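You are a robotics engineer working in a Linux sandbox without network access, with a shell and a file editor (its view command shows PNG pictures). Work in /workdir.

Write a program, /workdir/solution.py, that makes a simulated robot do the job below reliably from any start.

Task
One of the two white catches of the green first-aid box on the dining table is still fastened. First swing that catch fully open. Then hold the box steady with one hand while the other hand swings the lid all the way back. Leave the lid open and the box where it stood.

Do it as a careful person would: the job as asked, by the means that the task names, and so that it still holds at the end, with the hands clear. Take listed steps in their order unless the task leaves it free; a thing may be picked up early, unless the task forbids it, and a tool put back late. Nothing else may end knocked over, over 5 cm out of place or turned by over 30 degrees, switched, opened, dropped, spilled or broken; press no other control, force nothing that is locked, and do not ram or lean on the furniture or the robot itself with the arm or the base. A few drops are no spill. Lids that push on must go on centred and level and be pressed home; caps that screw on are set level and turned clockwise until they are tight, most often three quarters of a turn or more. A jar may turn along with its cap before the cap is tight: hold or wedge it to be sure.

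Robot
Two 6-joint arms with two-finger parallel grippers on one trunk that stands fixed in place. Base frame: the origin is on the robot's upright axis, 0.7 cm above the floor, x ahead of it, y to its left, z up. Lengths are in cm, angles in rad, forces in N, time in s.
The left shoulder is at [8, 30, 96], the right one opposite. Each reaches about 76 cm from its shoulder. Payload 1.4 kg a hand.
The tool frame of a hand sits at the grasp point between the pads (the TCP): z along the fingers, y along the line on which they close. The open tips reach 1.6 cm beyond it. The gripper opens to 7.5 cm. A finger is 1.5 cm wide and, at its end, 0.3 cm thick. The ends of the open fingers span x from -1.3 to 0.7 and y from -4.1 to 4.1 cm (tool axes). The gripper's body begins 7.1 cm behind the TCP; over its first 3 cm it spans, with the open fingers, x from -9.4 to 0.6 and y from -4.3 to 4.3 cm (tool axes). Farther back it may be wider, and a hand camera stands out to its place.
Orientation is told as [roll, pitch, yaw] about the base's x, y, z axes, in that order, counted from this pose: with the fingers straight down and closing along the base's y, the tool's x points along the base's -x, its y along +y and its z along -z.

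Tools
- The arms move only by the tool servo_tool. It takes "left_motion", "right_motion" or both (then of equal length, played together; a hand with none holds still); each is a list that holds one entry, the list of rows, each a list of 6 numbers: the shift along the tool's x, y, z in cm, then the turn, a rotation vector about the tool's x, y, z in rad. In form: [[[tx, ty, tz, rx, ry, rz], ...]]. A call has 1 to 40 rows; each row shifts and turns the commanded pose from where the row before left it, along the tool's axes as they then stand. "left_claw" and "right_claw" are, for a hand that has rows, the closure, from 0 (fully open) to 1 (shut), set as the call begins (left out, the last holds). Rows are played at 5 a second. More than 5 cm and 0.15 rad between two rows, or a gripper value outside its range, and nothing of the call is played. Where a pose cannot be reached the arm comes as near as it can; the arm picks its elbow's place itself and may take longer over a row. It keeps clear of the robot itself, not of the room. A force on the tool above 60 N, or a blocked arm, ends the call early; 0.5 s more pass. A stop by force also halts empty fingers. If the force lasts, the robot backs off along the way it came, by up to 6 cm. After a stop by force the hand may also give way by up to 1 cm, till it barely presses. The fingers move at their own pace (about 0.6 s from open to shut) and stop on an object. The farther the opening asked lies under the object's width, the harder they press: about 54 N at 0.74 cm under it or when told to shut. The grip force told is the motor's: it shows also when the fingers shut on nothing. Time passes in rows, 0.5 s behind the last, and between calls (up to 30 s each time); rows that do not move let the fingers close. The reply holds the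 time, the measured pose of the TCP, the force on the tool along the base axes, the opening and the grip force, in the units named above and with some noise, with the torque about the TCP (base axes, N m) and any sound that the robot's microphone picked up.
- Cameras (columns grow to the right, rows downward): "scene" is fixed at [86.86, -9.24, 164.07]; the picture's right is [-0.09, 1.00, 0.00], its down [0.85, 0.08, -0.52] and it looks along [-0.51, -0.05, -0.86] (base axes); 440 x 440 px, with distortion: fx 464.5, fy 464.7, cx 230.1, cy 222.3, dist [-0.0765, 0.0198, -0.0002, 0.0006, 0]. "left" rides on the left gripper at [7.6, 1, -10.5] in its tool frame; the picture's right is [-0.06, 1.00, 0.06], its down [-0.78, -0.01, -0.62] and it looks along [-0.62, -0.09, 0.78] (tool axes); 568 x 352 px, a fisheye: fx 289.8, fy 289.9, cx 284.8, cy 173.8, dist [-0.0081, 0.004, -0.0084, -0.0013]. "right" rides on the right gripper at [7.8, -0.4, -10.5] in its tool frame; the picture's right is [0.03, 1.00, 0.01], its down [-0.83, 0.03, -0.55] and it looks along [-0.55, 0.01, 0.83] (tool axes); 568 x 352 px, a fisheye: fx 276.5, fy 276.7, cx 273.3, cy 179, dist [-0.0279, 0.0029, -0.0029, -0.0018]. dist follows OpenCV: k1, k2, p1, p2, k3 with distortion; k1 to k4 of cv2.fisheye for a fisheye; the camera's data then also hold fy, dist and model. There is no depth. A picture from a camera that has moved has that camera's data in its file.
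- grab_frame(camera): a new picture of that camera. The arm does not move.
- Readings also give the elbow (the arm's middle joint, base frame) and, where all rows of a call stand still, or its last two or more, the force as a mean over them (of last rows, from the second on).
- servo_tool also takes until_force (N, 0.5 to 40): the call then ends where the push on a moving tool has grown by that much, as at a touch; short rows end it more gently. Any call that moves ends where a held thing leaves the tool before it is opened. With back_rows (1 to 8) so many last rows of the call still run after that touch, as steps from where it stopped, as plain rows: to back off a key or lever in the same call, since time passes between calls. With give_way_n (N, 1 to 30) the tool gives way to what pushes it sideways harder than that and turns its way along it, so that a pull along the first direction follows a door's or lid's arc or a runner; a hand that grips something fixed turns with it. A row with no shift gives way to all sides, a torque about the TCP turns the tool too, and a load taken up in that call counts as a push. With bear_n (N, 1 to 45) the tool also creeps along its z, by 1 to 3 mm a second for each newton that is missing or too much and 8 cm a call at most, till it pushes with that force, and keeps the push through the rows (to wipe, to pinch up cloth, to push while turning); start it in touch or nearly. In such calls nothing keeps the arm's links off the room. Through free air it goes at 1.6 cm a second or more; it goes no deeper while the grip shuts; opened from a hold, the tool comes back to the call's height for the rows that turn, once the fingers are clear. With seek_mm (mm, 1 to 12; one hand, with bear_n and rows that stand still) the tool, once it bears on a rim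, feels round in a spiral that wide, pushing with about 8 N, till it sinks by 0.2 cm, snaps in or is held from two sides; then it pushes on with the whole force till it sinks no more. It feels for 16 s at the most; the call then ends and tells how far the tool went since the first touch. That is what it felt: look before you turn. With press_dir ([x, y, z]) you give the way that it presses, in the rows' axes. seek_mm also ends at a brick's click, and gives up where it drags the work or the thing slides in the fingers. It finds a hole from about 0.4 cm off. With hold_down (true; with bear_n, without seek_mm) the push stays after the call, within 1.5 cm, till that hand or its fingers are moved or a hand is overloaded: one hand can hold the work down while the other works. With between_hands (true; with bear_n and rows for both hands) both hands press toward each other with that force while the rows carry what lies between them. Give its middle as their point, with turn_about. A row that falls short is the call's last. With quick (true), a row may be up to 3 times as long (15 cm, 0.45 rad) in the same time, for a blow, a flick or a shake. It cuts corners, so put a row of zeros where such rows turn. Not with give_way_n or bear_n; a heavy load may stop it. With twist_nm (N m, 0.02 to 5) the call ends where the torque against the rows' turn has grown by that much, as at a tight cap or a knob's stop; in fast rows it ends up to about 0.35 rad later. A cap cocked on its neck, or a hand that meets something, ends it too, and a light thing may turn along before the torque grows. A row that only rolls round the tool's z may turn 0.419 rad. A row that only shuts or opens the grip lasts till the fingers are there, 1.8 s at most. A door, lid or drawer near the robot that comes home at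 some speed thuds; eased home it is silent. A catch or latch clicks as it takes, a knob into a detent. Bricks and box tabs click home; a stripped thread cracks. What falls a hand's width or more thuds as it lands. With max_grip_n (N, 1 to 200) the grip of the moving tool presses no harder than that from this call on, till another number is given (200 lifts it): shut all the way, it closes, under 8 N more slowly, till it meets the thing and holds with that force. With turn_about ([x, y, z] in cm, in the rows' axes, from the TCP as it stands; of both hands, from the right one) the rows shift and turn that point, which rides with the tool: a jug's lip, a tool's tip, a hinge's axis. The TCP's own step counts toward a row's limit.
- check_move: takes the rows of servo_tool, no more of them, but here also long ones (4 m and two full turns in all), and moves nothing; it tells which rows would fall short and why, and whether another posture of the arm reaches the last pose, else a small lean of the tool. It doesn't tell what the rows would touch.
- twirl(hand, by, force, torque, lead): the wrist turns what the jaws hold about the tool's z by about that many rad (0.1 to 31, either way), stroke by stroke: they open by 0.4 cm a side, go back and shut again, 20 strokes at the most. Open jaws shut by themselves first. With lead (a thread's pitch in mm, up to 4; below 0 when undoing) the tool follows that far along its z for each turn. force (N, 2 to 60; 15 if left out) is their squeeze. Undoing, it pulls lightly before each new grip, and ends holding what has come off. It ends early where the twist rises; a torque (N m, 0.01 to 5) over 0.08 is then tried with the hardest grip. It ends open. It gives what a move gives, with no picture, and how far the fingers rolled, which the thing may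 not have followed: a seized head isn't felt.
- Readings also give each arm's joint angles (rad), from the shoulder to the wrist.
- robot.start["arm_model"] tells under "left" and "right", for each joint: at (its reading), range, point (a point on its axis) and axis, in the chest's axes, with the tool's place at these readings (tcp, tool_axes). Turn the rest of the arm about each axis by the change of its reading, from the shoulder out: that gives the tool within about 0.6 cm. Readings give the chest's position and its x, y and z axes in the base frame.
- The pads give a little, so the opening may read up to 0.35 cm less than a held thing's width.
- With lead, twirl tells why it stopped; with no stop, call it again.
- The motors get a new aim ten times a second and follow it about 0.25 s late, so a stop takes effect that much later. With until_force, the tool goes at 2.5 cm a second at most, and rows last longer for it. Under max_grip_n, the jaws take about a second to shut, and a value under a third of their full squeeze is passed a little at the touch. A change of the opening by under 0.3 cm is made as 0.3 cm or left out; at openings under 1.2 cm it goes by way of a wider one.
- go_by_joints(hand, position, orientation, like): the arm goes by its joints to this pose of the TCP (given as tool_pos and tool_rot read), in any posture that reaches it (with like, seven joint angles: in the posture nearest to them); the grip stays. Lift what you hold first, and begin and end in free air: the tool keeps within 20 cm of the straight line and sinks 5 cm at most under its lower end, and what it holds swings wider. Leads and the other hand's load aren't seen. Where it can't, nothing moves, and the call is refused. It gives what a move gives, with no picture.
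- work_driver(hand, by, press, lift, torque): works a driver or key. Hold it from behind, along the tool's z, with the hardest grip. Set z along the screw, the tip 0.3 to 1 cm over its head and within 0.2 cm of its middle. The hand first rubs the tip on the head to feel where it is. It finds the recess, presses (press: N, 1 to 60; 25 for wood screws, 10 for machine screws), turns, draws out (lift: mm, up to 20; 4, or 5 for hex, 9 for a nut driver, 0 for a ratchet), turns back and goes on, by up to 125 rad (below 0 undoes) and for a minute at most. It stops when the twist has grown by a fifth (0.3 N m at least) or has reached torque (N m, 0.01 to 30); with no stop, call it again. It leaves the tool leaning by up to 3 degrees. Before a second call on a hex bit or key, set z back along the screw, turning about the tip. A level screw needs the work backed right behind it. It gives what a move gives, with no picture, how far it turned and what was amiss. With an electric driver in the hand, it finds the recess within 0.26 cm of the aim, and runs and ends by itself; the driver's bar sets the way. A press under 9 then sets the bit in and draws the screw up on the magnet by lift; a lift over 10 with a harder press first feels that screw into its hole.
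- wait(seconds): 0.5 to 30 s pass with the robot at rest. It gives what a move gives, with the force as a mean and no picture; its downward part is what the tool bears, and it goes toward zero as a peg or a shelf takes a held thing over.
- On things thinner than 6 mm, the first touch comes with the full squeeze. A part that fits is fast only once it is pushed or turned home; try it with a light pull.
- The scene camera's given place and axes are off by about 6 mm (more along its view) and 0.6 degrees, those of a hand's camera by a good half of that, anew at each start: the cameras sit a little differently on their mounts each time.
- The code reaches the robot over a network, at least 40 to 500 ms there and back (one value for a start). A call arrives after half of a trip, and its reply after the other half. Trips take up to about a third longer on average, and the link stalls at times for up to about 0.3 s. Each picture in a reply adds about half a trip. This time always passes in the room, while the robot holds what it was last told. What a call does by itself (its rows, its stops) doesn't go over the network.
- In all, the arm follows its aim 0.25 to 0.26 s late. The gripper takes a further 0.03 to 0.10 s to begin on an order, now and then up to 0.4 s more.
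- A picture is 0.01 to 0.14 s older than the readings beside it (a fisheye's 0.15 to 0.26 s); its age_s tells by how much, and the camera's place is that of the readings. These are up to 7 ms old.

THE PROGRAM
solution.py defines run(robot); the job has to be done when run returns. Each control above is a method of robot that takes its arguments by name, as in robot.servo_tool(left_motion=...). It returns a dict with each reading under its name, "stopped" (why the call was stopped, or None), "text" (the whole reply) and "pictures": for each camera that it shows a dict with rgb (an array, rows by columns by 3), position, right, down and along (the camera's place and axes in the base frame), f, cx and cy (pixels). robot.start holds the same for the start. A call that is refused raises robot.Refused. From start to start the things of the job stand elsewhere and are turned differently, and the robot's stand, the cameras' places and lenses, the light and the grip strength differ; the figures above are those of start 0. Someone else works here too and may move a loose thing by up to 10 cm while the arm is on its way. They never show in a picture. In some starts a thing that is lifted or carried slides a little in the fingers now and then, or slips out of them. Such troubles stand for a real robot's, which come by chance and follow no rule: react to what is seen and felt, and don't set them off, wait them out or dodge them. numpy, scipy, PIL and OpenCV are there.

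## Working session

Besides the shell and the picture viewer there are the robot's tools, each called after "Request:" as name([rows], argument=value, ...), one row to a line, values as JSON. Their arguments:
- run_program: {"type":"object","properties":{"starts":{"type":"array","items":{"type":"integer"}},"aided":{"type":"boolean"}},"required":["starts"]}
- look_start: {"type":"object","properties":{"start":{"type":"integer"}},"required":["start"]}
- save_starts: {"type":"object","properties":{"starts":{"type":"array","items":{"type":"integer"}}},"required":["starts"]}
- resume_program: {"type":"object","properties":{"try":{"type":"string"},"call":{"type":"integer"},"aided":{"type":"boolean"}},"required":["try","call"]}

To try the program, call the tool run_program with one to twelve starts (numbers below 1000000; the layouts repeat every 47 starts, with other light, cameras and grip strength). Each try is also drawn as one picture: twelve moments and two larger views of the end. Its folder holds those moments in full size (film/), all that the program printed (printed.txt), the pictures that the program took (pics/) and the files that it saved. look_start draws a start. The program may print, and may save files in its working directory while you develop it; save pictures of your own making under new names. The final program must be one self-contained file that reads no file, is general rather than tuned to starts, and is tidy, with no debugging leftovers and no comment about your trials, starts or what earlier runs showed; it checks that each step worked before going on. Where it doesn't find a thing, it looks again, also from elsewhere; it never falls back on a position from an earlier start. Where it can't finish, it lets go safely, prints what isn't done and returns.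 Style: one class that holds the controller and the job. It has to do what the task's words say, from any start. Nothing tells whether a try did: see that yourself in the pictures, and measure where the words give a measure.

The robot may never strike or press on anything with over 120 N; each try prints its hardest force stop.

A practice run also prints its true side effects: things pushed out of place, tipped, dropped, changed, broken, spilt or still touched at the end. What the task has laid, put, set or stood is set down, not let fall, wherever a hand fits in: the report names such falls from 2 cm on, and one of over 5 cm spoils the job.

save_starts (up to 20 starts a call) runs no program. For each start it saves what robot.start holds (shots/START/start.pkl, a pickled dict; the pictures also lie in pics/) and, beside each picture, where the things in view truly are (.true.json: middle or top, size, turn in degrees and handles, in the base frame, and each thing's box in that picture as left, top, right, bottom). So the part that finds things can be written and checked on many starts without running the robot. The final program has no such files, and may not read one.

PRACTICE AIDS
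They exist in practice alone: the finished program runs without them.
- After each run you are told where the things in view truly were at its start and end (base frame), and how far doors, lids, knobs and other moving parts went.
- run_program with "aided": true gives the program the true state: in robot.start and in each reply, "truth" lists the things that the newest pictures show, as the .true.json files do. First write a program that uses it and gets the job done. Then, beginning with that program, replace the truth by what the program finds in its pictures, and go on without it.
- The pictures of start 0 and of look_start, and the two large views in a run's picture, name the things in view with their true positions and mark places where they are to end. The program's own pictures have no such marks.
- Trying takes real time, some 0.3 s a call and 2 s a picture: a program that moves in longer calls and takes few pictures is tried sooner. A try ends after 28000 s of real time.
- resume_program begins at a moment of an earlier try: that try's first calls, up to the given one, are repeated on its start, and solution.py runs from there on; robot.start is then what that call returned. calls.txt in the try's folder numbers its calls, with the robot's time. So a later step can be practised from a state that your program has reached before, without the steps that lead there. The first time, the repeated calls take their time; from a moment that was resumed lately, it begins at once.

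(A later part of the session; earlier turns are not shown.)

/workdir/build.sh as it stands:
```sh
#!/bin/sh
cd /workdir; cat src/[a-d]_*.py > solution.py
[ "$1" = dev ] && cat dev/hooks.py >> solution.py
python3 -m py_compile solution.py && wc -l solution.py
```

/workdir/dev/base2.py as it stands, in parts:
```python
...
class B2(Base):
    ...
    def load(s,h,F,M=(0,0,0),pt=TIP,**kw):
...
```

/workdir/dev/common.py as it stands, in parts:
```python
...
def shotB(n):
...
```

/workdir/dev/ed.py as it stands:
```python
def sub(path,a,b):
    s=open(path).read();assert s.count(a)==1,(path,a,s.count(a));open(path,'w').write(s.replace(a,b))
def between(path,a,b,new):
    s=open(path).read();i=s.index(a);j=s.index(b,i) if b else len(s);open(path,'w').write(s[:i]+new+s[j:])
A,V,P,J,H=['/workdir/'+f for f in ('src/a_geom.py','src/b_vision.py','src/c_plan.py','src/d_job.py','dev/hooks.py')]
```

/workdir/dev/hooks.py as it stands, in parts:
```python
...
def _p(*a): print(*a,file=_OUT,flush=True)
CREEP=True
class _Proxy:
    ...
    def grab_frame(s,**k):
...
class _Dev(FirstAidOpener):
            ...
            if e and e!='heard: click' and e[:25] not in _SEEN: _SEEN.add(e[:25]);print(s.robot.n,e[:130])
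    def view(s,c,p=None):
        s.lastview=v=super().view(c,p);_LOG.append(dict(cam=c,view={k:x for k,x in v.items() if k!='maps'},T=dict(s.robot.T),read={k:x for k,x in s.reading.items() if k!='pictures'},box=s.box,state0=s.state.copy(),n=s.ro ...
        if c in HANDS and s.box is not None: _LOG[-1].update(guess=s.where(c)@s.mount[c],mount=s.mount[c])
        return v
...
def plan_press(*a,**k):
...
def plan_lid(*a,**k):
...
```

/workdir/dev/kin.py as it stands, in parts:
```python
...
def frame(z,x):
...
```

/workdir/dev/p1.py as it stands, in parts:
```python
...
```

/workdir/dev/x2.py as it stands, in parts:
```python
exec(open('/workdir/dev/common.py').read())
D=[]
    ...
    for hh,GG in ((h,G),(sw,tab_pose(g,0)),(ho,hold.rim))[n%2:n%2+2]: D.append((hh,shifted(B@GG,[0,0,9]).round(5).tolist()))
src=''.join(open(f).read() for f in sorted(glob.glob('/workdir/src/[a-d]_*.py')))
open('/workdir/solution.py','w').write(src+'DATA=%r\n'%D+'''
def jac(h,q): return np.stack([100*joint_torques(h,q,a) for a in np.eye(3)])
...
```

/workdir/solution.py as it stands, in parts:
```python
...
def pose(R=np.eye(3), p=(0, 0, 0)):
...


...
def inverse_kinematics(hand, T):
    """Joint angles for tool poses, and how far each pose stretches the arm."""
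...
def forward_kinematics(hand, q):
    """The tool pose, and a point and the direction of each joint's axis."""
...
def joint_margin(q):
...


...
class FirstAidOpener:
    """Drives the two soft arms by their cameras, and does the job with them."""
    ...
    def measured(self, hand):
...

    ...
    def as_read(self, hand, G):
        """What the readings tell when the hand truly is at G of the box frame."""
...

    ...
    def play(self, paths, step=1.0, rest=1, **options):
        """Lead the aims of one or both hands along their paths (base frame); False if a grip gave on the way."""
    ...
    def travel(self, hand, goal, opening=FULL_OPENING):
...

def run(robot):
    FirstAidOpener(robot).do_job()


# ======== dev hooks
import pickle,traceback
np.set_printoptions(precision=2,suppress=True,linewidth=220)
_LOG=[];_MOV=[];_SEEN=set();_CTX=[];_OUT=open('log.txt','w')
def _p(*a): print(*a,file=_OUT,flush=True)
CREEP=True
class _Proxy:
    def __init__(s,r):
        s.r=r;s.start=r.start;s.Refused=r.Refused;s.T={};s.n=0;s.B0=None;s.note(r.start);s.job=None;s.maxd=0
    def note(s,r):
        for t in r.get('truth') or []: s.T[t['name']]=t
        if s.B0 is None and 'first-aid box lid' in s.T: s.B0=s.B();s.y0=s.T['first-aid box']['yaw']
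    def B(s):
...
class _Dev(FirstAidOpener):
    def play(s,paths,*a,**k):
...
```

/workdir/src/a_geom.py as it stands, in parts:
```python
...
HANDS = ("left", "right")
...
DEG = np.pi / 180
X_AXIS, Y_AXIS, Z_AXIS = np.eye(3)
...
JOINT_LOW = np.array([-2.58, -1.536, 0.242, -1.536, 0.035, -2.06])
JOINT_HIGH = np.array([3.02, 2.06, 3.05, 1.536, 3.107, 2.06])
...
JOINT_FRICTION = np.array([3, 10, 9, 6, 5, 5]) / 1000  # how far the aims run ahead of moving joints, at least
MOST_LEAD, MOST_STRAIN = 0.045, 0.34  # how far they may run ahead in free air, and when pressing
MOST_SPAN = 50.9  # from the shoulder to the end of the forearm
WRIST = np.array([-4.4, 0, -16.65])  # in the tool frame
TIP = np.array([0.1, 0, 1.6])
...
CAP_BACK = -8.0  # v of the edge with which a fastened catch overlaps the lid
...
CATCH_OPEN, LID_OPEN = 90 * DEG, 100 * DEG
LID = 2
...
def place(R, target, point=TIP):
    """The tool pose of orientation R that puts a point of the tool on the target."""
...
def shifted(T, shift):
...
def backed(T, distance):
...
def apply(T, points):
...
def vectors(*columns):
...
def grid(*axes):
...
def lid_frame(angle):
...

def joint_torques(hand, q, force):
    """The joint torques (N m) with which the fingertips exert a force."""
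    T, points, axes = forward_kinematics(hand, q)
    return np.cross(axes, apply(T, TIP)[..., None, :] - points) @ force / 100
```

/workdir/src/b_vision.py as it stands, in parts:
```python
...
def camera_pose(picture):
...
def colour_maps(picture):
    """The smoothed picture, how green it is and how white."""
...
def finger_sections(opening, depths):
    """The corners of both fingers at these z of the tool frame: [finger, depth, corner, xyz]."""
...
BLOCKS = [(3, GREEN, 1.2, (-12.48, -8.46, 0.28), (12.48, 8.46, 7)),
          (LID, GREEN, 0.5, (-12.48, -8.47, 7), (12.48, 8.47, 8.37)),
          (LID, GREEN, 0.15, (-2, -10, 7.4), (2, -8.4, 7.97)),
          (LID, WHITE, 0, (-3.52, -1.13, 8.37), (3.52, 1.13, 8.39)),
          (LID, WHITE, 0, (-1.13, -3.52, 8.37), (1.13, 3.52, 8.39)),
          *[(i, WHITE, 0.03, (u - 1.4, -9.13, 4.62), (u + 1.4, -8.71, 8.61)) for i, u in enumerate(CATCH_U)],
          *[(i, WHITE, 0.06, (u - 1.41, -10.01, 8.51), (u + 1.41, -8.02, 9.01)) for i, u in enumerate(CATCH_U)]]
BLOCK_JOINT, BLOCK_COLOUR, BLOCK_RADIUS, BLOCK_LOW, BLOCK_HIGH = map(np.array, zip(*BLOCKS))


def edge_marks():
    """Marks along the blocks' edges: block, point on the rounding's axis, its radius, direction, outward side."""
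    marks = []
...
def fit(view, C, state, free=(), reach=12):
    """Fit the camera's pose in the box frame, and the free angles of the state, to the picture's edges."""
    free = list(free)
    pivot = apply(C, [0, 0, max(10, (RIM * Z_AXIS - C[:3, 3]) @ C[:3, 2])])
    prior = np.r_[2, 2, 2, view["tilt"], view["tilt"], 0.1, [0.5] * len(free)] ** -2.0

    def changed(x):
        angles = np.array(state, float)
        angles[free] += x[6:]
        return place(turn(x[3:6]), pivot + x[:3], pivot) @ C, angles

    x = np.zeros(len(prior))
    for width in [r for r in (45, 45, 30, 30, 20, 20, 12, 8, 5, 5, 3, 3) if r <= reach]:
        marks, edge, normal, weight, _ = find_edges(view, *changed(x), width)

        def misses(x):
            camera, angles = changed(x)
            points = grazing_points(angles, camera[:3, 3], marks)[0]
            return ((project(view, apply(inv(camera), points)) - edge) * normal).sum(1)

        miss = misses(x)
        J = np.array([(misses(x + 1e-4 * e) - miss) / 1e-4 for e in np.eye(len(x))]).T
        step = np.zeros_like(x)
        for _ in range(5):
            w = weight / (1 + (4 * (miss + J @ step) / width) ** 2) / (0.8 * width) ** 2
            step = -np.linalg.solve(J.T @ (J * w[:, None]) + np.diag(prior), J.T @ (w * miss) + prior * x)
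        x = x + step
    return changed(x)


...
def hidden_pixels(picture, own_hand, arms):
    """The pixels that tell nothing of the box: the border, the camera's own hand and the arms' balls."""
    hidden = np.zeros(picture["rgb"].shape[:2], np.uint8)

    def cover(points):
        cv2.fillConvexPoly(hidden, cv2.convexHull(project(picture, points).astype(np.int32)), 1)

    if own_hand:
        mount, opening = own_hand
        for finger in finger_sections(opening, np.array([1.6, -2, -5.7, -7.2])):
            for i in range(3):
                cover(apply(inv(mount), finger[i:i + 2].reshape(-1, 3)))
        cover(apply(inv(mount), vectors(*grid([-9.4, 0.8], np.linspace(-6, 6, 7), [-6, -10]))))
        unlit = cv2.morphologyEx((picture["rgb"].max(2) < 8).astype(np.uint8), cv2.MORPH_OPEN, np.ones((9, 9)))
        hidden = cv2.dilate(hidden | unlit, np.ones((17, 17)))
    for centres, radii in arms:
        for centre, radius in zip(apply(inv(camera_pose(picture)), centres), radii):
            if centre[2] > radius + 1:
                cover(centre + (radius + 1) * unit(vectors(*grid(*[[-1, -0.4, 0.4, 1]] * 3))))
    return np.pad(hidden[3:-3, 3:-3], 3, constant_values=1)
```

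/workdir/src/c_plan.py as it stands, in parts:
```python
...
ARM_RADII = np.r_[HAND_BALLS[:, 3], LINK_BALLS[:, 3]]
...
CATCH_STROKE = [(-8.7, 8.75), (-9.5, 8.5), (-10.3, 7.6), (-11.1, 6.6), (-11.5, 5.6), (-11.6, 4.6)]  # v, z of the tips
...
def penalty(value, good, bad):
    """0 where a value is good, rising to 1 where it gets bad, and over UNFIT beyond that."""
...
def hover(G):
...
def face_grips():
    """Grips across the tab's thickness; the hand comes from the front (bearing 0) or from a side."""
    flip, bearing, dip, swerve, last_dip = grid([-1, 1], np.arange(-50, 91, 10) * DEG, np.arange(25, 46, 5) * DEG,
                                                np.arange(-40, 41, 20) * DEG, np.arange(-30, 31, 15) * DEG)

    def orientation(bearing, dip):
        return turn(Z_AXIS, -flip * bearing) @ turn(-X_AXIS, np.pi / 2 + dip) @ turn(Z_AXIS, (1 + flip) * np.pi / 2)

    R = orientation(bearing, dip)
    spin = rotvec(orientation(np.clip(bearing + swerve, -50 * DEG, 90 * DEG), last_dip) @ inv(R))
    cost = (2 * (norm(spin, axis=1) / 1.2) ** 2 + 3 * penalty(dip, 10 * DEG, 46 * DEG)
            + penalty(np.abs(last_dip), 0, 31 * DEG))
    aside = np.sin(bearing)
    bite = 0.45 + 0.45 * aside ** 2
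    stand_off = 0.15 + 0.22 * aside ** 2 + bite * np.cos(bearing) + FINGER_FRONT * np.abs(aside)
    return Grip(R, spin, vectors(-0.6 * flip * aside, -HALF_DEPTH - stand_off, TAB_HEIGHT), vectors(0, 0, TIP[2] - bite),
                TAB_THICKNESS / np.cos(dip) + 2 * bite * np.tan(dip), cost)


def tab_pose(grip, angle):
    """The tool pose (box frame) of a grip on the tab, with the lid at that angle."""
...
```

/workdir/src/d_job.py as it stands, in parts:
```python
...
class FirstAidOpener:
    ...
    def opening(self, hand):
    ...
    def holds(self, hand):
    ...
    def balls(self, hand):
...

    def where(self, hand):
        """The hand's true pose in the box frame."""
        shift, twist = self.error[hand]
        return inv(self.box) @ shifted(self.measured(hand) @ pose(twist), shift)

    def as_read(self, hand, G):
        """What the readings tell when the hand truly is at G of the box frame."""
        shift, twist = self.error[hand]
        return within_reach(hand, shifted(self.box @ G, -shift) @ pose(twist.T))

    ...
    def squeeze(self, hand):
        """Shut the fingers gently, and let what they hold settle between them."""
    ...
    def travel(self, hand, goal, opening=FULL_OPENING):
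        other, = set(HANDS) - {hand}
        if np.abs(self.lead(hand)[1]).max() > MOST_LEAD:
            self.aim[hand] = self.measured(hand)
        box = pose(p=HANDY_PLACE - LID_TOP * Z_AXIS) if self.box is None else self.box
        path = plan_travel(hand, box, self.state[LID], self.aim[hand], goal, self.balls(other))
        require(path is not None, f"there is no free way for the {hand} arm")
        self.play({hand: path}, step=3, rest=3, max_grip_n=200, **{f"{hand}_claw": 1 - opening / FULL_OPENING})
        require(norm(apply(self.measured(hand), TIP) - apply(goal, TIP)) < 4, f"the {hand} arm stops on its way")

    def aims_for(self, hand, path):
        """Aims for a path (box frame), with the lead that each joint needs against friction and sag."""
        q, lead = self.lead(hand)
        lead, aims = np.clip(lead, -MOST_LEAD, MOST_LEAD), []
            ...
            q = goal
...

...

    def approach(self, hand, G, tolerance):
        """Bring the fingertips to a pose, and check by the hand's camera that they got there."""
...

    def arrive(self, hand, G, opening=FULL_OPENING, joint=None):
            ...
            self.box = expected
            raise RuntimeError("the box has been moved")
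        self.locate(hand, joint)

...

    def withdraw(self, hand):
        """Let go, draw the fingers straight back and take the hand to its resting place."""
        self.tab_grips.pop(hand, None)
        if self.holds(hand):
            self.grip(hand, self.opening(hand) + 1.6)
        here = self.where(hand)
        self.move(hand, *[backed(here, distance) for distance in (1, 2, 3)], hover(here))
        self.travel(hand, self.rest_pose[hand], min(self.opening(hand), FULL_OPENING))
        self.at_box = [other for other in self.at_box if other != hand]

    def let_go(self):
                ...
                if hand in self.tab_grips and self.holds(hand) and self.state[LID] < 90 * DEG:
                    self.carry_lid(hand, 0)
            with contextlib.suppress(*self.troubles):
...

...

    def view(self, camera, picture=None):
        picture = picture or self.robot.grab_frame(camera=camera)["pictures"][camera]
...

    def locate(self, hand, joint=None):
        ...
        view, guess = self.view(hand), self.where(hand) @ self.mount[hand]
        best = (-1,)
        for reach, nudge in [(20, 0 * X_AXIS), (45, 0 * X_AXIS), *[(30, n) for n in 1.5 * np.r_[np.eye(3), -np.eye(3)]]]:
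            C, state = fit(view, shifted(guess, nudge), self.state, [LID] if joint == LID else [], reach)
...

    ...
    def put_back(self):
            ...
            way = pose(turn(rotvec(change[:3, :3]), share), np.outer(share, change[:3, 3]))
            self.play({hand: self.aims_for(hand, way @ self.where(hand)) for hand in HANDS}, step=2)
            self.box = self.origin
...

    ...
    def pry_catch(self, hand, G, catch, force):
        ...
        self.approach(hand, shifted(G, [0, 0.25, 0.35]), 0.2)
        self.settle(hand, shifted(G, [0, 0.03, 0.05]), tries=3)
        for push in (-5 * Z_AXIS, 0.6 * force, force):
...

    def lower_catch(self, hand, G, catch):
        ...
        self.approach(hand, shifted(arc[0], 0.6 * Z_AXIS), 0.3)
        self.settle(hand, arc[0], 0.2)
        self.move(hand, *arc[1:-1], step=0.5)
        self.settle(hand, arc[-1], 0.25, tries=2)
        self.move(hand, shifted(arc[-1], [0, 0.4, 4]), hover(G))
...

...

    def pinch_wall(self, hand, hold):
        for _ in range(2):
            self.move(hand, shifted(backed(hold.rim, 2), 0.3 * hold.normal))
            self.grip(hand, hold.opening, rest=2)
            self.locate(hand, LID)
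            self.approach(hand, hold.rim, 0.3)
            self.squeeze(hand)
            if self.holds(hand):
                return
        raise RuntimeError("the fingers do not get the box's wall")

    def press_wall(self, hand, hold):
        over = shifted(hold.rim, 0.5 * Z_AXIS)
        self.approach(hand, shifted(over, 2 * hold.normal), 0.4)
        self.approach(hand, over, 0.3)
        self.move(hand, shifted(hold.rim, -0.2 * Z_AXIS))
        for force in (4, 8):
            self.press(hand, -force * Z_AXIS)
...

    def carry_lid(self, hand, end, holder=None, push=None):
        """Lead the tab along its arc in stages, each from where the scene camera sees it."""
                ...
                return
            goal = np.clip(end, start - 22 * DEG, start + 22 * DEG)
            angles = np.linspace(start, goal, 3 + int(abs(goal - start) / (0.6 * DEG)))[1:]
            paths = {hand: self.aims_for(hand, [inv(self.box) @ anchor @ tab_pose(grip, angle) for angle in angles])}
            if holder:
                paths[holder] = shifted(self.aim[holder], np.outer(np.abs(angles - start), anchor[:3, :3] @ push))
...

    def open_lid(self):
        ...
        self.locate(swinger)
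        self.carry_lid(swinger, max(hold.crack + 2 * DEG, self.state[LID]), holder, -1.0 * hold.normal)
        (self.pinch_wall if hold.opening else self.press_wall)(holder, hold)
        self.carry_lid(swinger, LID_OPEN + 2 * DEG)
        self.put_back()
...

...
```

```bash
cd /workdir && python3 - <<'EOF'
exec(open('/workdir/dev/common.py').read())
s=open('runs/027_start13/solution.py').read();DATA=eval(s[s.index('DATA=')+5:].split('\n')[0])
for r in ('13','6'):
    O=pickle.load(open(f'runs/027_start{r}/out.pkl','rb'))
    for i,(h,T) in enumerate(DATA):
        q,span=inverse_kinematics(h,np.array(T));L=O[10*i:10*i+10]
        print(r,i,h[0],'%.0f'%span,'m%.2f'%joint_margin(q),'first %.2f'%np.mean([norm(o[2][0]) for o in L]),' '.join('%s%d/%d'%(L[k][0],100*norm(L[k][2][-1]),100*norm(L[k+5][2][-1])) for k in range(5)))
O=pickle.load(open(f'runs/027_start6/out.pkl','rb'))
for o in [o for o in O if o[0]=='E' and norm(o[2][-1])>.4][:3]+[o for o in O if o[0]=='A' and norm(o[2][-1])>.4][:3]: print(o[0],o[2].round(2).tolist())
EOF
```

```text
13 0 r 44 m0.26 first 0.18 A4/6 B7/3 C11/10 D9/9 E8/6
13 1 r 39 m0.72 first 0.24 A10/10 B5/25 C10/9 D4/9 E6/7
13 2 l 46 m0.42 first 0.22 A8/7 B9/10 C11/7 D5/2 E5/10
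13 3 r 43 m1.05 first 0.51 A20/10 B16/17 C17/6 D16/7 E30/21
13 4 r 50 m0.55 first 0.51 A26/11 B39/9 C10/30 D4/9 E11/10
13 5 l 52 m0.00 first 0.62 A8/9 B43/93 C24/10 D45/11 E8/81
13 6 r 53 m0.00 first 0.70 A21/76 B17/93 C9/3 D10/22 E5/25
13 7 r 53 m0.00 first 0.46 A30/30 B6/100 C9/11 D22/26 E13/84
13 8 r 51 m0.34 first 0.40 A47/10 B3/36 C32/9 D10/79 E11/4
13 9 r 52 m0.00 first 0.48 A46/11 B91/10 C25/6 D11/14 E84/70
13 10 r 49 m0.55 first 0.23 A11/23 B13/10 C11/35 D9/25 E1/8
13 11 r 48 m0.62 first 0.66 A11/12 B36/6 C10/11 D28/7 E15/9
13 12 l 50 m0.34 first 0.80 A8/48 B57/58 C7/15 D6/31 E11/49
13 13 r 34 m1.01 first 0.37 A17/5 B11/7 C10/9 D7/6 E17/7
13 14 l 44 m0.46 first 0.34 A10/8 B6/6 C8/36 D9/8 E14/11
13 15 r 43 m0.89 first 0.53 A6/10 B9/8 C22/15 D11/10 E5/20
6 0 r 44 m0.26 first 0.19 A1/5 B8/8 C8/8 D11/11 E22/9
6 1 r 39 m0.72 first 0.27 A15/15 B14/19 C13/3 D10/7 E13/9
6 2 l 46 m0.42 first 0.28 A11/22 B7/31 C6/11 D8/8 E9/26
6 3 r 43 m1.05 first 0.54 A11/9 B6/27 C45/9 D5/9 E9/11
6 4 r 50 m0.55 first 0.49 A41/11 B10/42 C6/14 D9/77 E35/7
6 5 l 52 m0.00 first 0.85 A13/7 B68/103 C81/82 D67/95 E42/16
6 6 r 53 m0.00 first 0.89 A86/30 B29/87 C19/92 D19/156 E116/71
6 7 r 53 m0.00 first 0.54 A13/80 B9/84 C5/15 D20/60 E67/101
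6 8 r 51 m0.34 first 0.64 A95/34 B106/42 C15/9 D17/11 E52/47
6 9 r 52 m0.00 first 0.56 A10/72 B10/9 C15/11 D14/27 E77/50
6 10 r 49 m0.55 first 0.48 A30/26 B5/37 C7/11 D44/11 E10/8
6 11 r 48 m0.62 first 0.67 A19/6 B59/11 C53/7 D11/7 E14/7
6 12 l 50 m0.34 first 0.61 A65/11 B10/5 C27/7 D82/37 E43/33
6 13 r 34 m1.01 first 0.57 A54/8 B28/28 C25/7 D3/8 E10/19
6 14 l 44 m0.46 first 0.29 A10/8 B9/4 C5/19 D7/15 E9/18
6 15 r 43 m0.89 first 0.74 A12/22 B18/28 C33/9 D16/19 E14/1
E [[0.03, -0.07, 0.41], [0.18, -0.0, 0.43], [-0.21, -0.03, -0.77], [0.12, 0.05, 0.55], [0.01, 0.05, 0.42]]
E [[-0.02, 0.26, 0.65], [-0.03, -0.06, -0.41], [0.01, -0.03, -0.25], [0.04, 0.06, -0.36], [-0.13, -0.09, 1.15]]
E [[0.12, 0.09, 0.5], [-0.16, 0.07, -0.78], [-0.01, -0.04, 0.46], [0.09, 0.21, 0.42], [-0.16, -0.1, -0.69]]
A [[-0.26, 0.11, -1.03], [0.08, -0.12, 0.34], [-0.13, 0.11, 0.2], [0.05, -0.07, -0.3], [-0.1, 0.05, -0.4]]
A [[0.49, 0.29, 0.33], [-0.2, -0.16, -1.53], [-0.22, 0.09, 0.35], [-0.09, -0.11, -0.58], [0.11, 0.09, 0.85]]
A [[-0.08, 0.23, 0.52], [-0.14, -0.05, -1.55], [0.03, -0.07, 0.25], [0.01, 0.09, 0.53], [-0.08, -0.05, -0.8]]
```

```bash
cd /workdir && ls -l --time-style=full-iso dev/x2.py runs/027_start*/out.pkl runs/026_start*/log.pkl runs/026_start13/solution.py dev/a6.py | awk '{print $6,$7,$9}'
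```

```text
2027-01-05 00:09:55.837271070 dev/a6.py
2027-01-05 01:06:13.278224481 dev/x2.py
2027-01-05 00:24:53.078133831 runs/026_start13/log.pkl
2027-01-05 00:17:29.698134278 runs/026_start13/solution.py
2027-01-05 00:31:18.130147905 runs/026_start19/log.pkl
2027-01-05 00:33:14.078152143 runs/026_start26/log.pkl
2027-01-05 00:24:34.062133136 runs/026_start35/log.pkl
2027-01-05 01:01:10.310213408 runs/026_start6/log.pkl
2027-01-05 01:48:20.122096337 runs/027_start13/out.pkl
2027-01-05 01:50:54.615087039 runs/027_start6/out.pkl
```

```bash
cd /workdir && cat > dev/x3.py <<'EOF'
import glob
s=open('/workdir/runs/027_start13/solution.py').read();DATA=eval(s[s.index('DATA=')+5:].split('\n')[0])
src=''.join(open(f).read() for f in sorted(glob.glob('/workdir/src/[a-d]_*.py')))
open('/workdir/solution.py','w').write(src+'DATA=%r\n'%[DATA[i] for i in (11,4)]+'''
def run(robot):
    import pickle
    j=FirstAidOpener(robot);j.box=pose(p=[50,0,70]);out=[]
    for h,T in DATA:
        G=inv(j.box)@np.array(T);j.travel(h,j.as_read(h,G));q0=inverse_kinematics(h,j.aim[h])[0]
        for mask,seq,rows in (([1,1,1,1,1,1],[*range(-3,-43,-3),*range(-39,22,3)],1),([0,1,0,0,0,0],[0,-10,-20,-30,-40,-50,-40,-30,-20,-10,0,10,20],1),([0,1,0,0,0,0],[0,-10,-20,-30,-40,-50,-40,-30,-20,-10,0,10,20],6)):
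            L=[]
            for d in seq:
                qa=inverse_kinematics(h,j.aim[h])[0]
                j.play({h:forward_kinematics(h,np.linspace(qa,q0+np.array(mask)*d/1e3,rows+1)[1:])[0]},step=4.9)
                L.append([d,*(1e3*(inverse_kinematics(h,j.measured(h))[0]-q0))])
            out.append(np.array(L))
    pickle.dump(out,open('out.pkl','wb'))
    raise SystemExit(1)
''')
EOF
python3 dev/x3.py
```

```text
(no output)
```

Request:
run_program(starts=[6], aided=true)

```text
start 6: the program crashed; ended at 167 s after 124 calls; force stops 0; side effects: none; picture: runs/028_start6/film.png
truly, at the start (base frame, cm): first-aid box left catch middle [43.1, 6.9, 81.8], turned to 0.0 degrees (shut 0.0, open 90.0); first-aid box middle [54.8, 9.7, 77.8], turned -35.0 degrees; first-aid box lid middle [54.7, 9.6, 82.0], turned to -0.0 degrees (shut 0.0, open 100.0); first-aid box right catch middle [54.7, -4.4, 79.0], turned to 90.0 degrees (shut 0.0, open 90.0); apple middle [68.7, 34.8, 78.9], turned 179.0 degrees; plaster pack middle [61.4, 8.8, 75.9], turned -32.0 degrees; fruit bowl middle [73.1, 34.7, 77.9], turned 179.0 degrees; apple middle [75.2, 30.9, 78.9], turned -121.0 degrees; lemon middle [75.4, 38.5, 78.5], turned -61.0 degrees
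truly, at the end (base frame, cm): first-aid box left catch middle [43.1, 6.9, 81.8], turned to 0.0 degrees (shut 0.0, open 90.0); first-aid box middle [54.8, 9.7, 77.8], turned -35.0 degrees; first-aid box lid middle [54.7, 9.6, 82.0], turned to -0.0 degrees (shut 0.0, open 100.0); first-aid box right catch middle [54.7, -4.4, 79.0], turned to 90.0 degrees (shut 0.0, open 90.0); draughts piece middle [78.7, -6.2, 76.0], turned 147.0 degrees; draughts piece middle [80.1, -11.2, 76.0], turned 147.0 degrees; draughts piece middle [83.7, -4.7, 76.0], turned 147.0 degrees; draughts piece middle [85.1, -9.7, 76.0], turned 147.0 degrees; apple middle [68.7, 34.8, 78.9], turned 179.0 degrees; draughts piece middle [85.7, 6.7, 76.0], turned 147.0 degrees; draughts piece middle [86.6, -14.7, 76.0], turned 147.0 degrees; draughts piece middle [90.1, -8.3, 76.0], turned 147.0 degrees; fruit bowl middle [73.1, 34.7, 77.9], turned 179.0 degrees; draughts piece middle [92.2, 3.2, 76.0], turned 147.0 degrees; draughts piece middle [90.7, 8.2, 76.0], turned 147.0 degrees; draughts piece middle [91.6, -13.3, 76.0], turned 147.0 degrees
truly, parts that move: first-aid box left catch turns from 0 (shut) to 90 (open) degrees: 0 at the start, 0 to 0 on the way, 0 at the end; first-aid box lid turns from 0 (shut) to 100 (open) degrees: -0 at the start, -0 to -0 on the way, -0 at the end; first-aid box right catch turns from 0 (shut) to 90 (open) degrees: 90 at the start, 90 to 90 on the way, 90 at the end
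```

```bash
cd /workdir && ./build.sh dev; python3 - <<'EOF'
import pickle,numpy as np
for k,L in enumerate(pickle.load(open('/workdir/runs/028_start6/out.pkl','rb'))):
    for j in ((0,1,2,3,4,5) if k%3==0 else (0,2)):
        if j==0 and k>1: continue
        print(k,j,*L[:,j].round().astype(int))
EOF
```

```text
1264 solution.py
0 0 -3 -6 -9 -12 -15 -18 -21 -24 -27 -30 -33 -36 -39 -42 -39 -36 -33 -30 -27 -24 -21 -18 -15 -12 -9 -6 -3 0 3 6 9 12 15 18 21
0 1 0 -3 -4 -8 -10 -13 -17 -20 -23 -26 -29 -33 -36 -37 -37 -35 -33 -33 -32 -30 -27 -22 -21 -16 -13 -10 -7 -5 -2 2 5 6 10 15 17
0 2 -9 -8 -9 -10 -11 -6 -9 -12 -13 -14 -18 -23 -22 -22 -24 -26 -26 -25 -26 -26 -26 -27 -26 -26 -21 -23 -16 -19 -12 -11 -10 -8 -5 1 10
0 3 -5 -13 -9 -7 -7 -22 -13 -16 -13 -20 -20 -22 -28 -44 -39 -33 -33 -32 -28 -25 -28 -19 -16 -13 -12 1 -6 6 3 15 17 20 25 21 18
0 4 8 7 -6 -10 -28 -12 -29 -31 -35 -31 -43 -44 -42 -40 -46 -41 -36 -36 -30 -27 -21 -23 -19 -10 2 -15 3 -11 -1 -2 3 2 4 13 27
0 5 -1 -4 -2 -4 -8 -11 -15 -19 -21 -28 -28 -30 -35 -35 -37 -35 -35 -36 -34 -34 -32 -23 -22 -19 -17 -11 -10 -10 -7 1 5 5 9 11 12
1 0 0 -10 -20 -30 -40 -50 -40 -30 -20 -10 0 10 20
1 2 6 8 -6 -13 -25 -30 -29 -29 -28 -20 -13 -5 5
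2 2 6 6 -4 -10 -20 -30 -29 -29 -30 -26 -19 -4 9
3 1 -2 -4 -4 -5 -11 -13 -15 -19 -22 -23 -27 -28 -33 -35 -35 -33 -33 -31 -30 -26 -26 -20 -17 -14 -11 -10 -7 -1 -1 3 5 9 11 15 19
3 2 12 10 -6 0 1 4 2 -3 -12 -11 -14 -22 -33 -35 -34 -36 -31 -32 -31 -24 -22 -23 -26 -19 -15 -5 -8 -7 -4 -3 0 7 12 17 15
3 3 -11 -8 10 -2 -16 -30 -34 -26 -24 -27 -29 -29 -18 -35 -36 -24 -43 -30 -28 -24 -25 -15 -9 -15 -15 -24 -5 -6 -6 9 9 5 6 4 17
3 4 6 1 -22 -14 -13 -5 -10 -23 -29 -27 -28 -40 -53 -48 -41 -46 -28 -31 -30 -26 -21 -19 -21 -8 -4 10 -1 3 6 0 8 16 20 25 18
3 5 -3 -5 -5 -6 -14 -16 -15 -21 -23 -24 -30 -29 -34 -35 -36 -34 -35 -34 -35 -29 -30 -19 -19 -16 -11 -12 -9 -3 -3 2 2 6 8 11 17
4 2 16 12 -8 -7 -30 -34 -32 -32 -33 -26 -14 6 4
5 2 5 7 -7 -13 -31 -32 -34 -33 -36 -22 -14 1 6
```

```bash
cd /workdir && python3 - <<'EOF'
exec(open('/workdir/dev/common.py').read())
import collections
R=collections.defaultdict(list)
for n in range(40):
    L=[]
    for f in glob.glob(f'/workdir/shots/{n}/pics/*.true.json'): L+=json.load(open(f))['things']
    B=shotB(n);seen=set()
    for t in L:
        if 'size' not in t or 'first-aid' in t['name']: continue
        c=apply(inv(B),t['centre']);d=norm(np.maximum(np.abs(c[:2])-[12.5,8.5],0))
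        if d==0 or (t['name'],tuple(t['centre'])) in seen: continue
        seen.add((t['name'],tuple(t['centre'])))
        R[t['name']].append((round(float(d-max(t['size'][:2])/2),1),n,round(float(t['foot_top_z'][1]-B[2,3]),1)))
for k,v in R.items():
    if min(v)[0]<25: print(k,sorted(v)[:9 if 'bowl' in k else 2])
EOF
```

```text
draughts piece [(5.9, 27, 2.1), (9.9, 27, 2.1)]
apple [(6.4, 36, 7.6), (6.9, 35, 7.5)]
fruit bowl [(2.0, 36, 7.2), (2.5, 35, 7.2), (2.9, 23, 7.2), (3.5, 12, 7.2), (3.6, 34, 7.2), (4.1, 8, 7.2), (5.2, 25, 7.2), (5.9, 2, 7.2), (6.0, 4, 7.2)]
lemon [(13.0, 12, 6.7), (13.8, 23, 6.8)]
```

```bash
cd /workdir && cat > dev/p9.py <<'EOF'
exec(open('/workdir/dev/common.py').read())
from multiprocessing import Pool
def things(n):
    L=[]
    for f in glob.glob(f'/workdir/shots/{n}/pics/*.true.json'): L+=json.load(open(f))['things']
    return L
def hand_pts(G,w):
    f=finger_sections(w,np.linspace(1.6,-7.2,25));f=np.concatenate([np.linspace(f[:,:,i],f[:,:,i+2],8) for i in (0,1)]).reshape(-1,3)
    return apply(G,np.r_[f,vectors(*grid(np.linspace(-9.4,.6,10),np.linspace(-4.3,4.3,9),[-7.1,-10.1]))]).reshape(-1,3)
def one(n):
    B=shotB(n);b=[t for t in things(n) if t['name']=='fruit bowl']
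    if not b: return '%d nobowl'%n
    c=apply(inv(B),b[0]['centre'])[:2];r=b[0]['size'][0]/2
    def cl(G,w):
        p=hand_pts(np.array(G),w);a,z=norm(p[:,:2]-c,axis=1)-r,p[:,2]-7.3
        return np.where((a<0)&(z<0),np.maximum(a,z),np.hypot(np.maximum(a,0),np.maximum(z,0))).min()
    h,G=plan_press(B,-8,CAP_BACK);o=[cl(place(G[:3,:3],vectors(-8,*np.transpose(CATCH_STROKE))),0)]
    p=plan_lid(B)
    if p:
        sw,g,ho,hold=p;G=tab_pose(g,0)
        o+=[cl([G,shifted(G,[0,-1.3,.3]),shifted(hover(G),-Y_AXIS)],g.width+2.2),min(cl([hold.brace,shifted(hold.brace,.8*hold.normal)],0),cl([hold.rim],hold.opening),cl([hover(hold.brace)],7.5))]
    return '%d r%.1f at%s %s'%(n,r,c.round(),np.round(o,1)) if min(o)<3 else ''
with Pool(2) as P: print(*filter(None,P.map(one,range(40))),sep='\n')
EOF
python3 dev/p9.py; python3 - <<'EOF'
import cv2,numpy as np
I=[cv2.imread(f'/workdir/shots/{n}/pics/000_scene.png') for n in (36,35,23,12,19,8)]
cv2.imwrite('/workdir/pics/m.png',np.vstack([np.hstack([i[140:] for i in I[:3]]),np.hstack([i[140:] for i in I[3:]])]))
EOF
```

```text
0 nobowl
10 nobowl
16 r12.0 at[  7. -32.] [10.  -0.4 22.7]
18 nobowl
19 r12.0 at[ -9. -27.] [ 3.  -0.5 21.4]
26 nobowl
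27 nobowl
28 nobowl
29 nobowl
38 nobowl
```

View /workdir/pics/m.png

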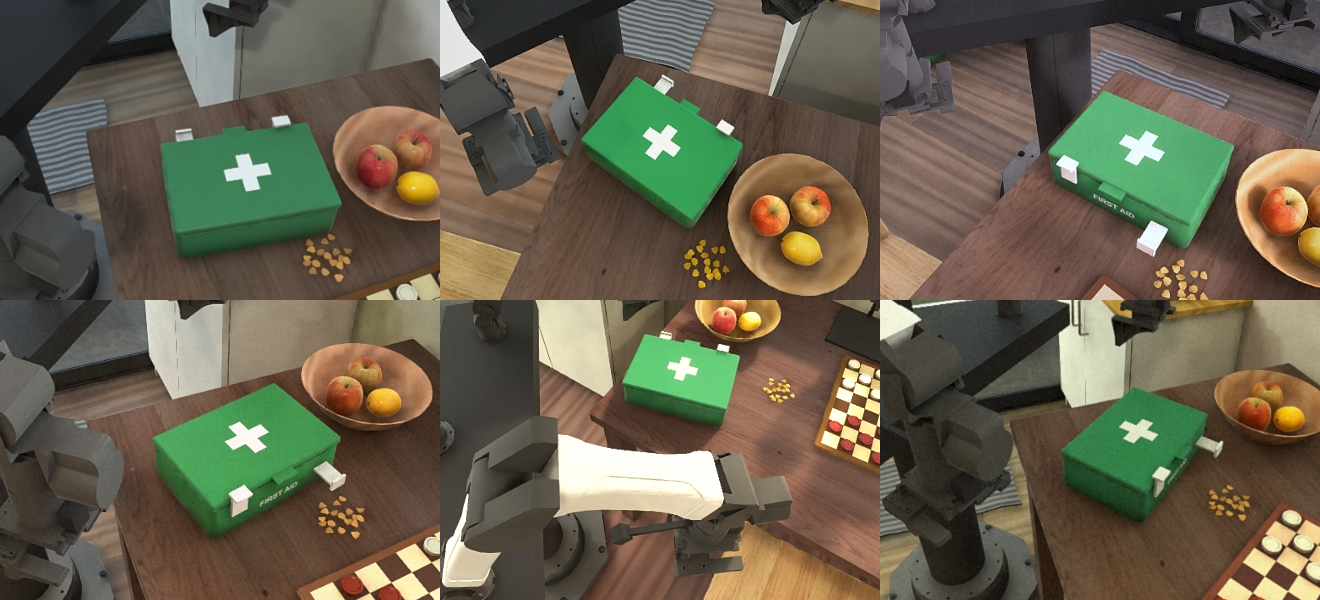

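```bash
cd /workdir && python3 - <<'EOF'
exec(open('dev/ed.py').read())
sub(P,"np.arange(25, 46, 5) * DEG,\n","np.arange(35, 46, 5) * DEG,\n")
sub(P,"3 * penalty(dip, 10 * DEG, 46 * DEG)","3 * penalty(dip, 15 * DEG, 46 * DEG)")
sub(A,"""MOST_LEAD, MOST_STRAIN = 0.045, 0.34  # how far they may run ahead in free air, and when pressing
""","""FREE_LEAD = np.array([9, 32, 24, 22, 14, 14]) / 1000  # how far they may run ahead in free air,
LOADED_LEAD = np.array([12, 45, 40, 65, 65, 30]) / 1000  # with the lid in hand,
MOST_STRAIN = 0.32  # and when pressing
""")
between(J,"    def where(self, hand):","    def as_read",'''    def corrected(self, hand):
        shift, twist = self.error[hand]
        return shifted(self.measured(hand) @ pose(twist), shift)

    def where(self, hand):
        """The hand's true pose in the box frame."""
        return inv(self.box) @ self.corrected(hand)

''')
sub(J,"if np.abs(self.lead(hand)[1]).max() > MOST_LEAD:","if (np.abs(self.lead(hand)[1]) > 2 * FREE_LEAD).any():")
between(J,"    def aims_for","    def approach",'''    def aims_for(self, hand, path, most_lead=FREE_LEAD):
        """Aims for a path (box frame), with the lead that each joint needs against friction and sag."""
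        q, lead = self.lead(hand)
        lead, aims = np.clip(lead, -most_lead, most_lead), []
        bounds = np.minimum(lead, -JOINT_FRICTION), np.maximum(lead, JOINT_FRICTION)
        for goal in inverse_kinematics(hand, self.as_read(hand, np.array(path)))[0]:
            lead = np.clip(lead + 4 * (goal - q), *bounds)
            aims.append(np.clip(goal + lead, JOINT_LOW + 0.01, JOINT_HIGH - 0.01))
            q = goal
        return forward_kinematics(hand, aims)[0]

    def move(self, hand, *path, step=1.0):
        return self.play({hand: self.aims_for(hand, path)}, step)

    def settle(self, hand, G, tolerance=0.12, nudges=6):
        """Move to a pose, then nudge the joints that shift the fingertips best till they are there."""
        self.move(hand, G)
        for _ in range(nudges):
            miss = self.box[:3, :3] @ self.miss(hand, G)
            if norm(miss) < tolerance:
                break
            q, lead = self.lead(hand)
            levers = tip_levers(hand, q)
            lead -= 1.5 * levers @ np.linalg.solve(levers.T @ levers + 9 * np.eye(3), miss)
            self.play({hand: [forward_kinematics(hand, q + np.clip(lead, -2 * FREE_LEAD, 2 * FREE_LEAD))[0]]}, step=0.5)

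''')
between(A,"def joint_torques","",'''def tip_levers(hand, q):
    """How each joint shifts the fingertips, in cm / rad."""
    T, points, axes = forward_kinematics(hand, q)
    return np.cross(axes, apply(T, TIP)[..., None, :] - points)


def joint_torques(hand, q, force):
    """The joint torques (N m) with which the fingertips exert a force."""
    return tip_levers(hand, q) @ force / 100


''')
sub(J,"self.settle(hand, shifted(G, [0, 0.03, 0.05]), tries=3)","self.settle(hand, shifted(G, [0, 0.03, 0.05]), nudges=2)")
sub(J,"self.settle(hand, arc[-1], 0.25, tries=2)","self.settle(hand, arc[-1], 0.25, nudges=1)")
sub(J,"self.settle(hand, arc[0], 0.2)","self.settle(hand, arc[0], 0.2, nudges=3)")
between(J,"    def view(self","        best = (-1,)\n        for reach, nudge",'''    def view(self, camera):
        """A new picture, with its colour maps, the pixels that the robot hides, and how well its pose is known."""
        picture = self.robot.grab_frame(camera=camera)["pictures"][camera]
        own_hand = (self.mount[camera], self.opening(camera)) if camera in HANDS else None
        into = inv(self.corrected(camera) @ self.mount[camera] if own_hand else camera_pose(picture))
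        arms = []
        for hand in set(HANDS) - {camera}:
            tool = into @ self.corrected(hand)
            fingers = finger_sections(self.opening(hand), np.array([1, -0.5, -2.5])).mean(2).reshape(-1, 3)
            arms += [(apply(tool @ inv(self.measured(hand)), self.balls(hand)), ARM_RADII),
                     (apply(tool, fingers), [0.3, 0.8, 1.5] * 2)]
        return dict(picture, maps=colour_maps(picture), hidden=hidden_pixels(picture, own_hand, arms),
                    slack=2.5 if own_hand else 1.2, doubt=HAND_DOUBT if own_hand else SCENE_DOUBT)

    def locate(self, hand, joint=None, doubt=NEAR_DOUBT):
        """Find the hand against the box by its camera, and with that the angle of a catch or of the lid."""
        view, guess = dict(self.view(hand), doubt=doubt), self.where(hand) @ self.mount[hand]
''')
sub(J,"""            raise RuntimeError("the box has been moved")
        self.locate(hand, joint)""","""            raise RuntimeError("the box has been moved")
        self.locate(hand, joint, HAND_DOUBT)""")
sub(V,"""np.r_[2, 2, 2, view["tilt"], view["tilt"], 0.1, [0.5] * len(free)]""","""np.r_[view["doubt"], [0.5] * len(free)]""")
sub(V,"zip(apply(inv(camera_pose(picture)), centres), radii)","zip(centres, radii)")
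sub(V,"the camera's own hand and the arms' balls.","the camera's own hand, the arms (camera frame).")
sub(V,"""BLOCK_JOINT, BLOCK_COLOUR, BLOCK_RADIUS, BLOCK_LOW, BLOCK_HIGH = map(np.array, zip(*BLOCKS))
""","""BLOCK_JOINT, BLOCK_COLOUR, BLOCK_RADIUS, BLOCK_LOW, BLOCK_HIGH = map(np.array, zip(*BLOCKS))
# How far a camera may be off against the box, along and about u, v, z: the scene's, a hand's after a long way
# and after a short one.
SCENE_DOUBT, HAND_DOUBT, NEAR_DOUBT = (2, 2, 2, 0.01, 0.01, 0.1), (2, 2, 2, 0.1, 0.1, 0.1), (1, 1, 0.4, 0.012, 0.012, 0.03)
""")
# the lid
between(J,"    def pinch_wall","        self.move(hand, shifted(hold.rim, -0.2",'''    def pinch_wall(self, hand, hold):
        outside = shifted(backed(hold.rim, 2), 0.3 * hold.normal + 0.3 * Z_AXIS)
        for _ in range(2):
            self.move(hand, outside)
            self.grip(hand, hold.opening, rest=2)
            self.approach(hand, outside, 0.45)
            self.approach(hand, hold.rim, 0.35)
            self.squeeze(hand)
            if self.holds(hand):
                return
        raise RuntimeError("the fingers do not get the box's wall")

    def press_wall(self, hand, hold):
        over = shifted(hold.rim, 0.5 * Z_AXIS)
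        self.approach(hand, shifted(over, 2 * hold.normal), 0.35)
        self.settle(hand, over, 0.25, nudges=3)
''')
between(J,"    def carry_lid","            goal = np.clip(end",'''    def carry_lid(self, hand, end, slack, holder=None, push=None):
        """Lead the tab along its arc in stages, each from where the scene camera sees it, till it is near the end."""
        grip, anchor = self.tab_grips[hand], self.box
        for _ in range(8):
            start = self.state[LID]
            if abs(end - start) < slack:
                return
''')
sub(J,"""            paths = {hand: self.aims_for(hand, [inv(self.box) @ anchor @ tab_pose(grip, angle) for angle in angles])}
""","""            arc = [inv(self.box) @ anchor @ tab_pose(grip, angle) for angle in angles]
            paths = {hand: self.aims_for(hand, arc, LOADED_LEAD)}
""")
sub(J,"self.carry_lid(hand, 0)","self.carry_lid(hand, 0, 4 * DEG)")
sub(J,"self.carry_lid(swinger, max(hold.crack + 2 * DEG, self.state[LID]), holder, -1.0 * hold.normal)","self.carry_lid(swinger, max(hold.crack + 5 * DEG, self.state[LID]), 6 * DEG, holder, -hold.normal)")
sub(J,"self.carry_lid(swinger, LID_OPEN + 2 * DEG)","self.carry_lid(swinger, LID_OPEN + 3 * DEG, 4.5 * DEG)")
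between(J,"    def withdraw","        self.travel(hand, self.rest_pose[hand], min(",'''    def withdraw(self, hand):
        """Let go, draw the fingers clear and take the hand to its resting place."""
        if self.holds(hand):
            self.grip(hand, self.opening(hand) + (2.4 if hand in self.tab_grips else 1.6))
        here = self.where(hand)
        if self.tab_grips.pop(hand, None):
            here = shifted(here, -1.8 * lid_frame(self.state[LID])[:3, 1])
        self.move(hand, *[backed(here, distance) for distance in (0.2, 1, 2, 3)], hover(here))
''')
sub(J,"self.aims_for(hand, way @ self.where(hand))","self.aims_for(hand, way @ self.where(hand), LOADED_LEAD)")
sub(H,"def view(s,c,p=None):\n        s.lastview=v=super().view(c,p)","def view(s,c):\n        s.lastview=v=super().view(c)")
sub(H,"CREEP=True","CREEP=False")
EOF
grep -n "MOST_LEAD\|tries=" src/*.py; ./build.sh dev; python3 dev/p1.py 9 10 12 15 16 19 22 23 28 29; python3 dev/p9.py | grep -v nobowl
```

```text
1291 solution.py
9 [ 57 -12] 45 NONE
10 [51 -2] 63 r FACE35 z[0.8 0. -0.6] spin[3 -20 20] 3.2 hold[12 0] crack 34 6.6 gap 15.4 [20 6 20]
12 [59  1] 52 NONE
15 [47 10] 167 l FACE35 z[-0.4 0.7 -0.6] spin[56 32 0] 4.4 hold[12 2] crack 39 5.5 gap 3.9 [10 14 15]
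16 [48 7] 118 l FACE35 z[-0.8 0.1 -0.6] spin[7 19 -20] 2.2 hold[-12 -2] crack 27 5.4 gap 14.9 [20 4 20]
19 [51 11] 151 l FACE35 z[-0.7 0.4 -0.6] spin[32 38 -19] 2.7 hold[12 0] crack 27 7.1 gap 4.8 [1 14 1] PIN z[-0.5 -0.6 -0.5] x[-0.7 0.7 -0.]
22 [53 8] -179 l FACE35 z[-0.1 0.8 -0.6] spin[44 25 37] 4.1 hold[12 -2] crack 12 2.4 gap 7.0 [9 14 15]
23 [54 3] 41 r FACE35 z[0.8 0.3 -0.6] spin[25 -44 19] 3.7 hold[-12 2] crack 27 6.5 gap 3.5 [2 14 6] PIN z[0.7 -0.5 -0.5] x[0.5 0.9 -0.1]
28 [57 -4] 43 r FACE35 z[0.8 0.1 -0.6] spin[18 -31 39] 3.2 hold[-12 2] crack 36 8.6 gap 3.6 [20 14 17] PIN z[0.5 -0.6 -0.5] x[0.7 0.7 -0.]
29 [54 -7] 26 r FACE35 z[0.6 0.5 -0.6] spin[22 -27 0] 1.9 hold[-12 2] crack 23 4.0 gap 4.6 [4 14 9]
16 r12.0 at[  7. -32.] [10.   0.7 22.7]
19 r12.0 at[ -9. -27.] [ 3.   1.6 21.4]
```

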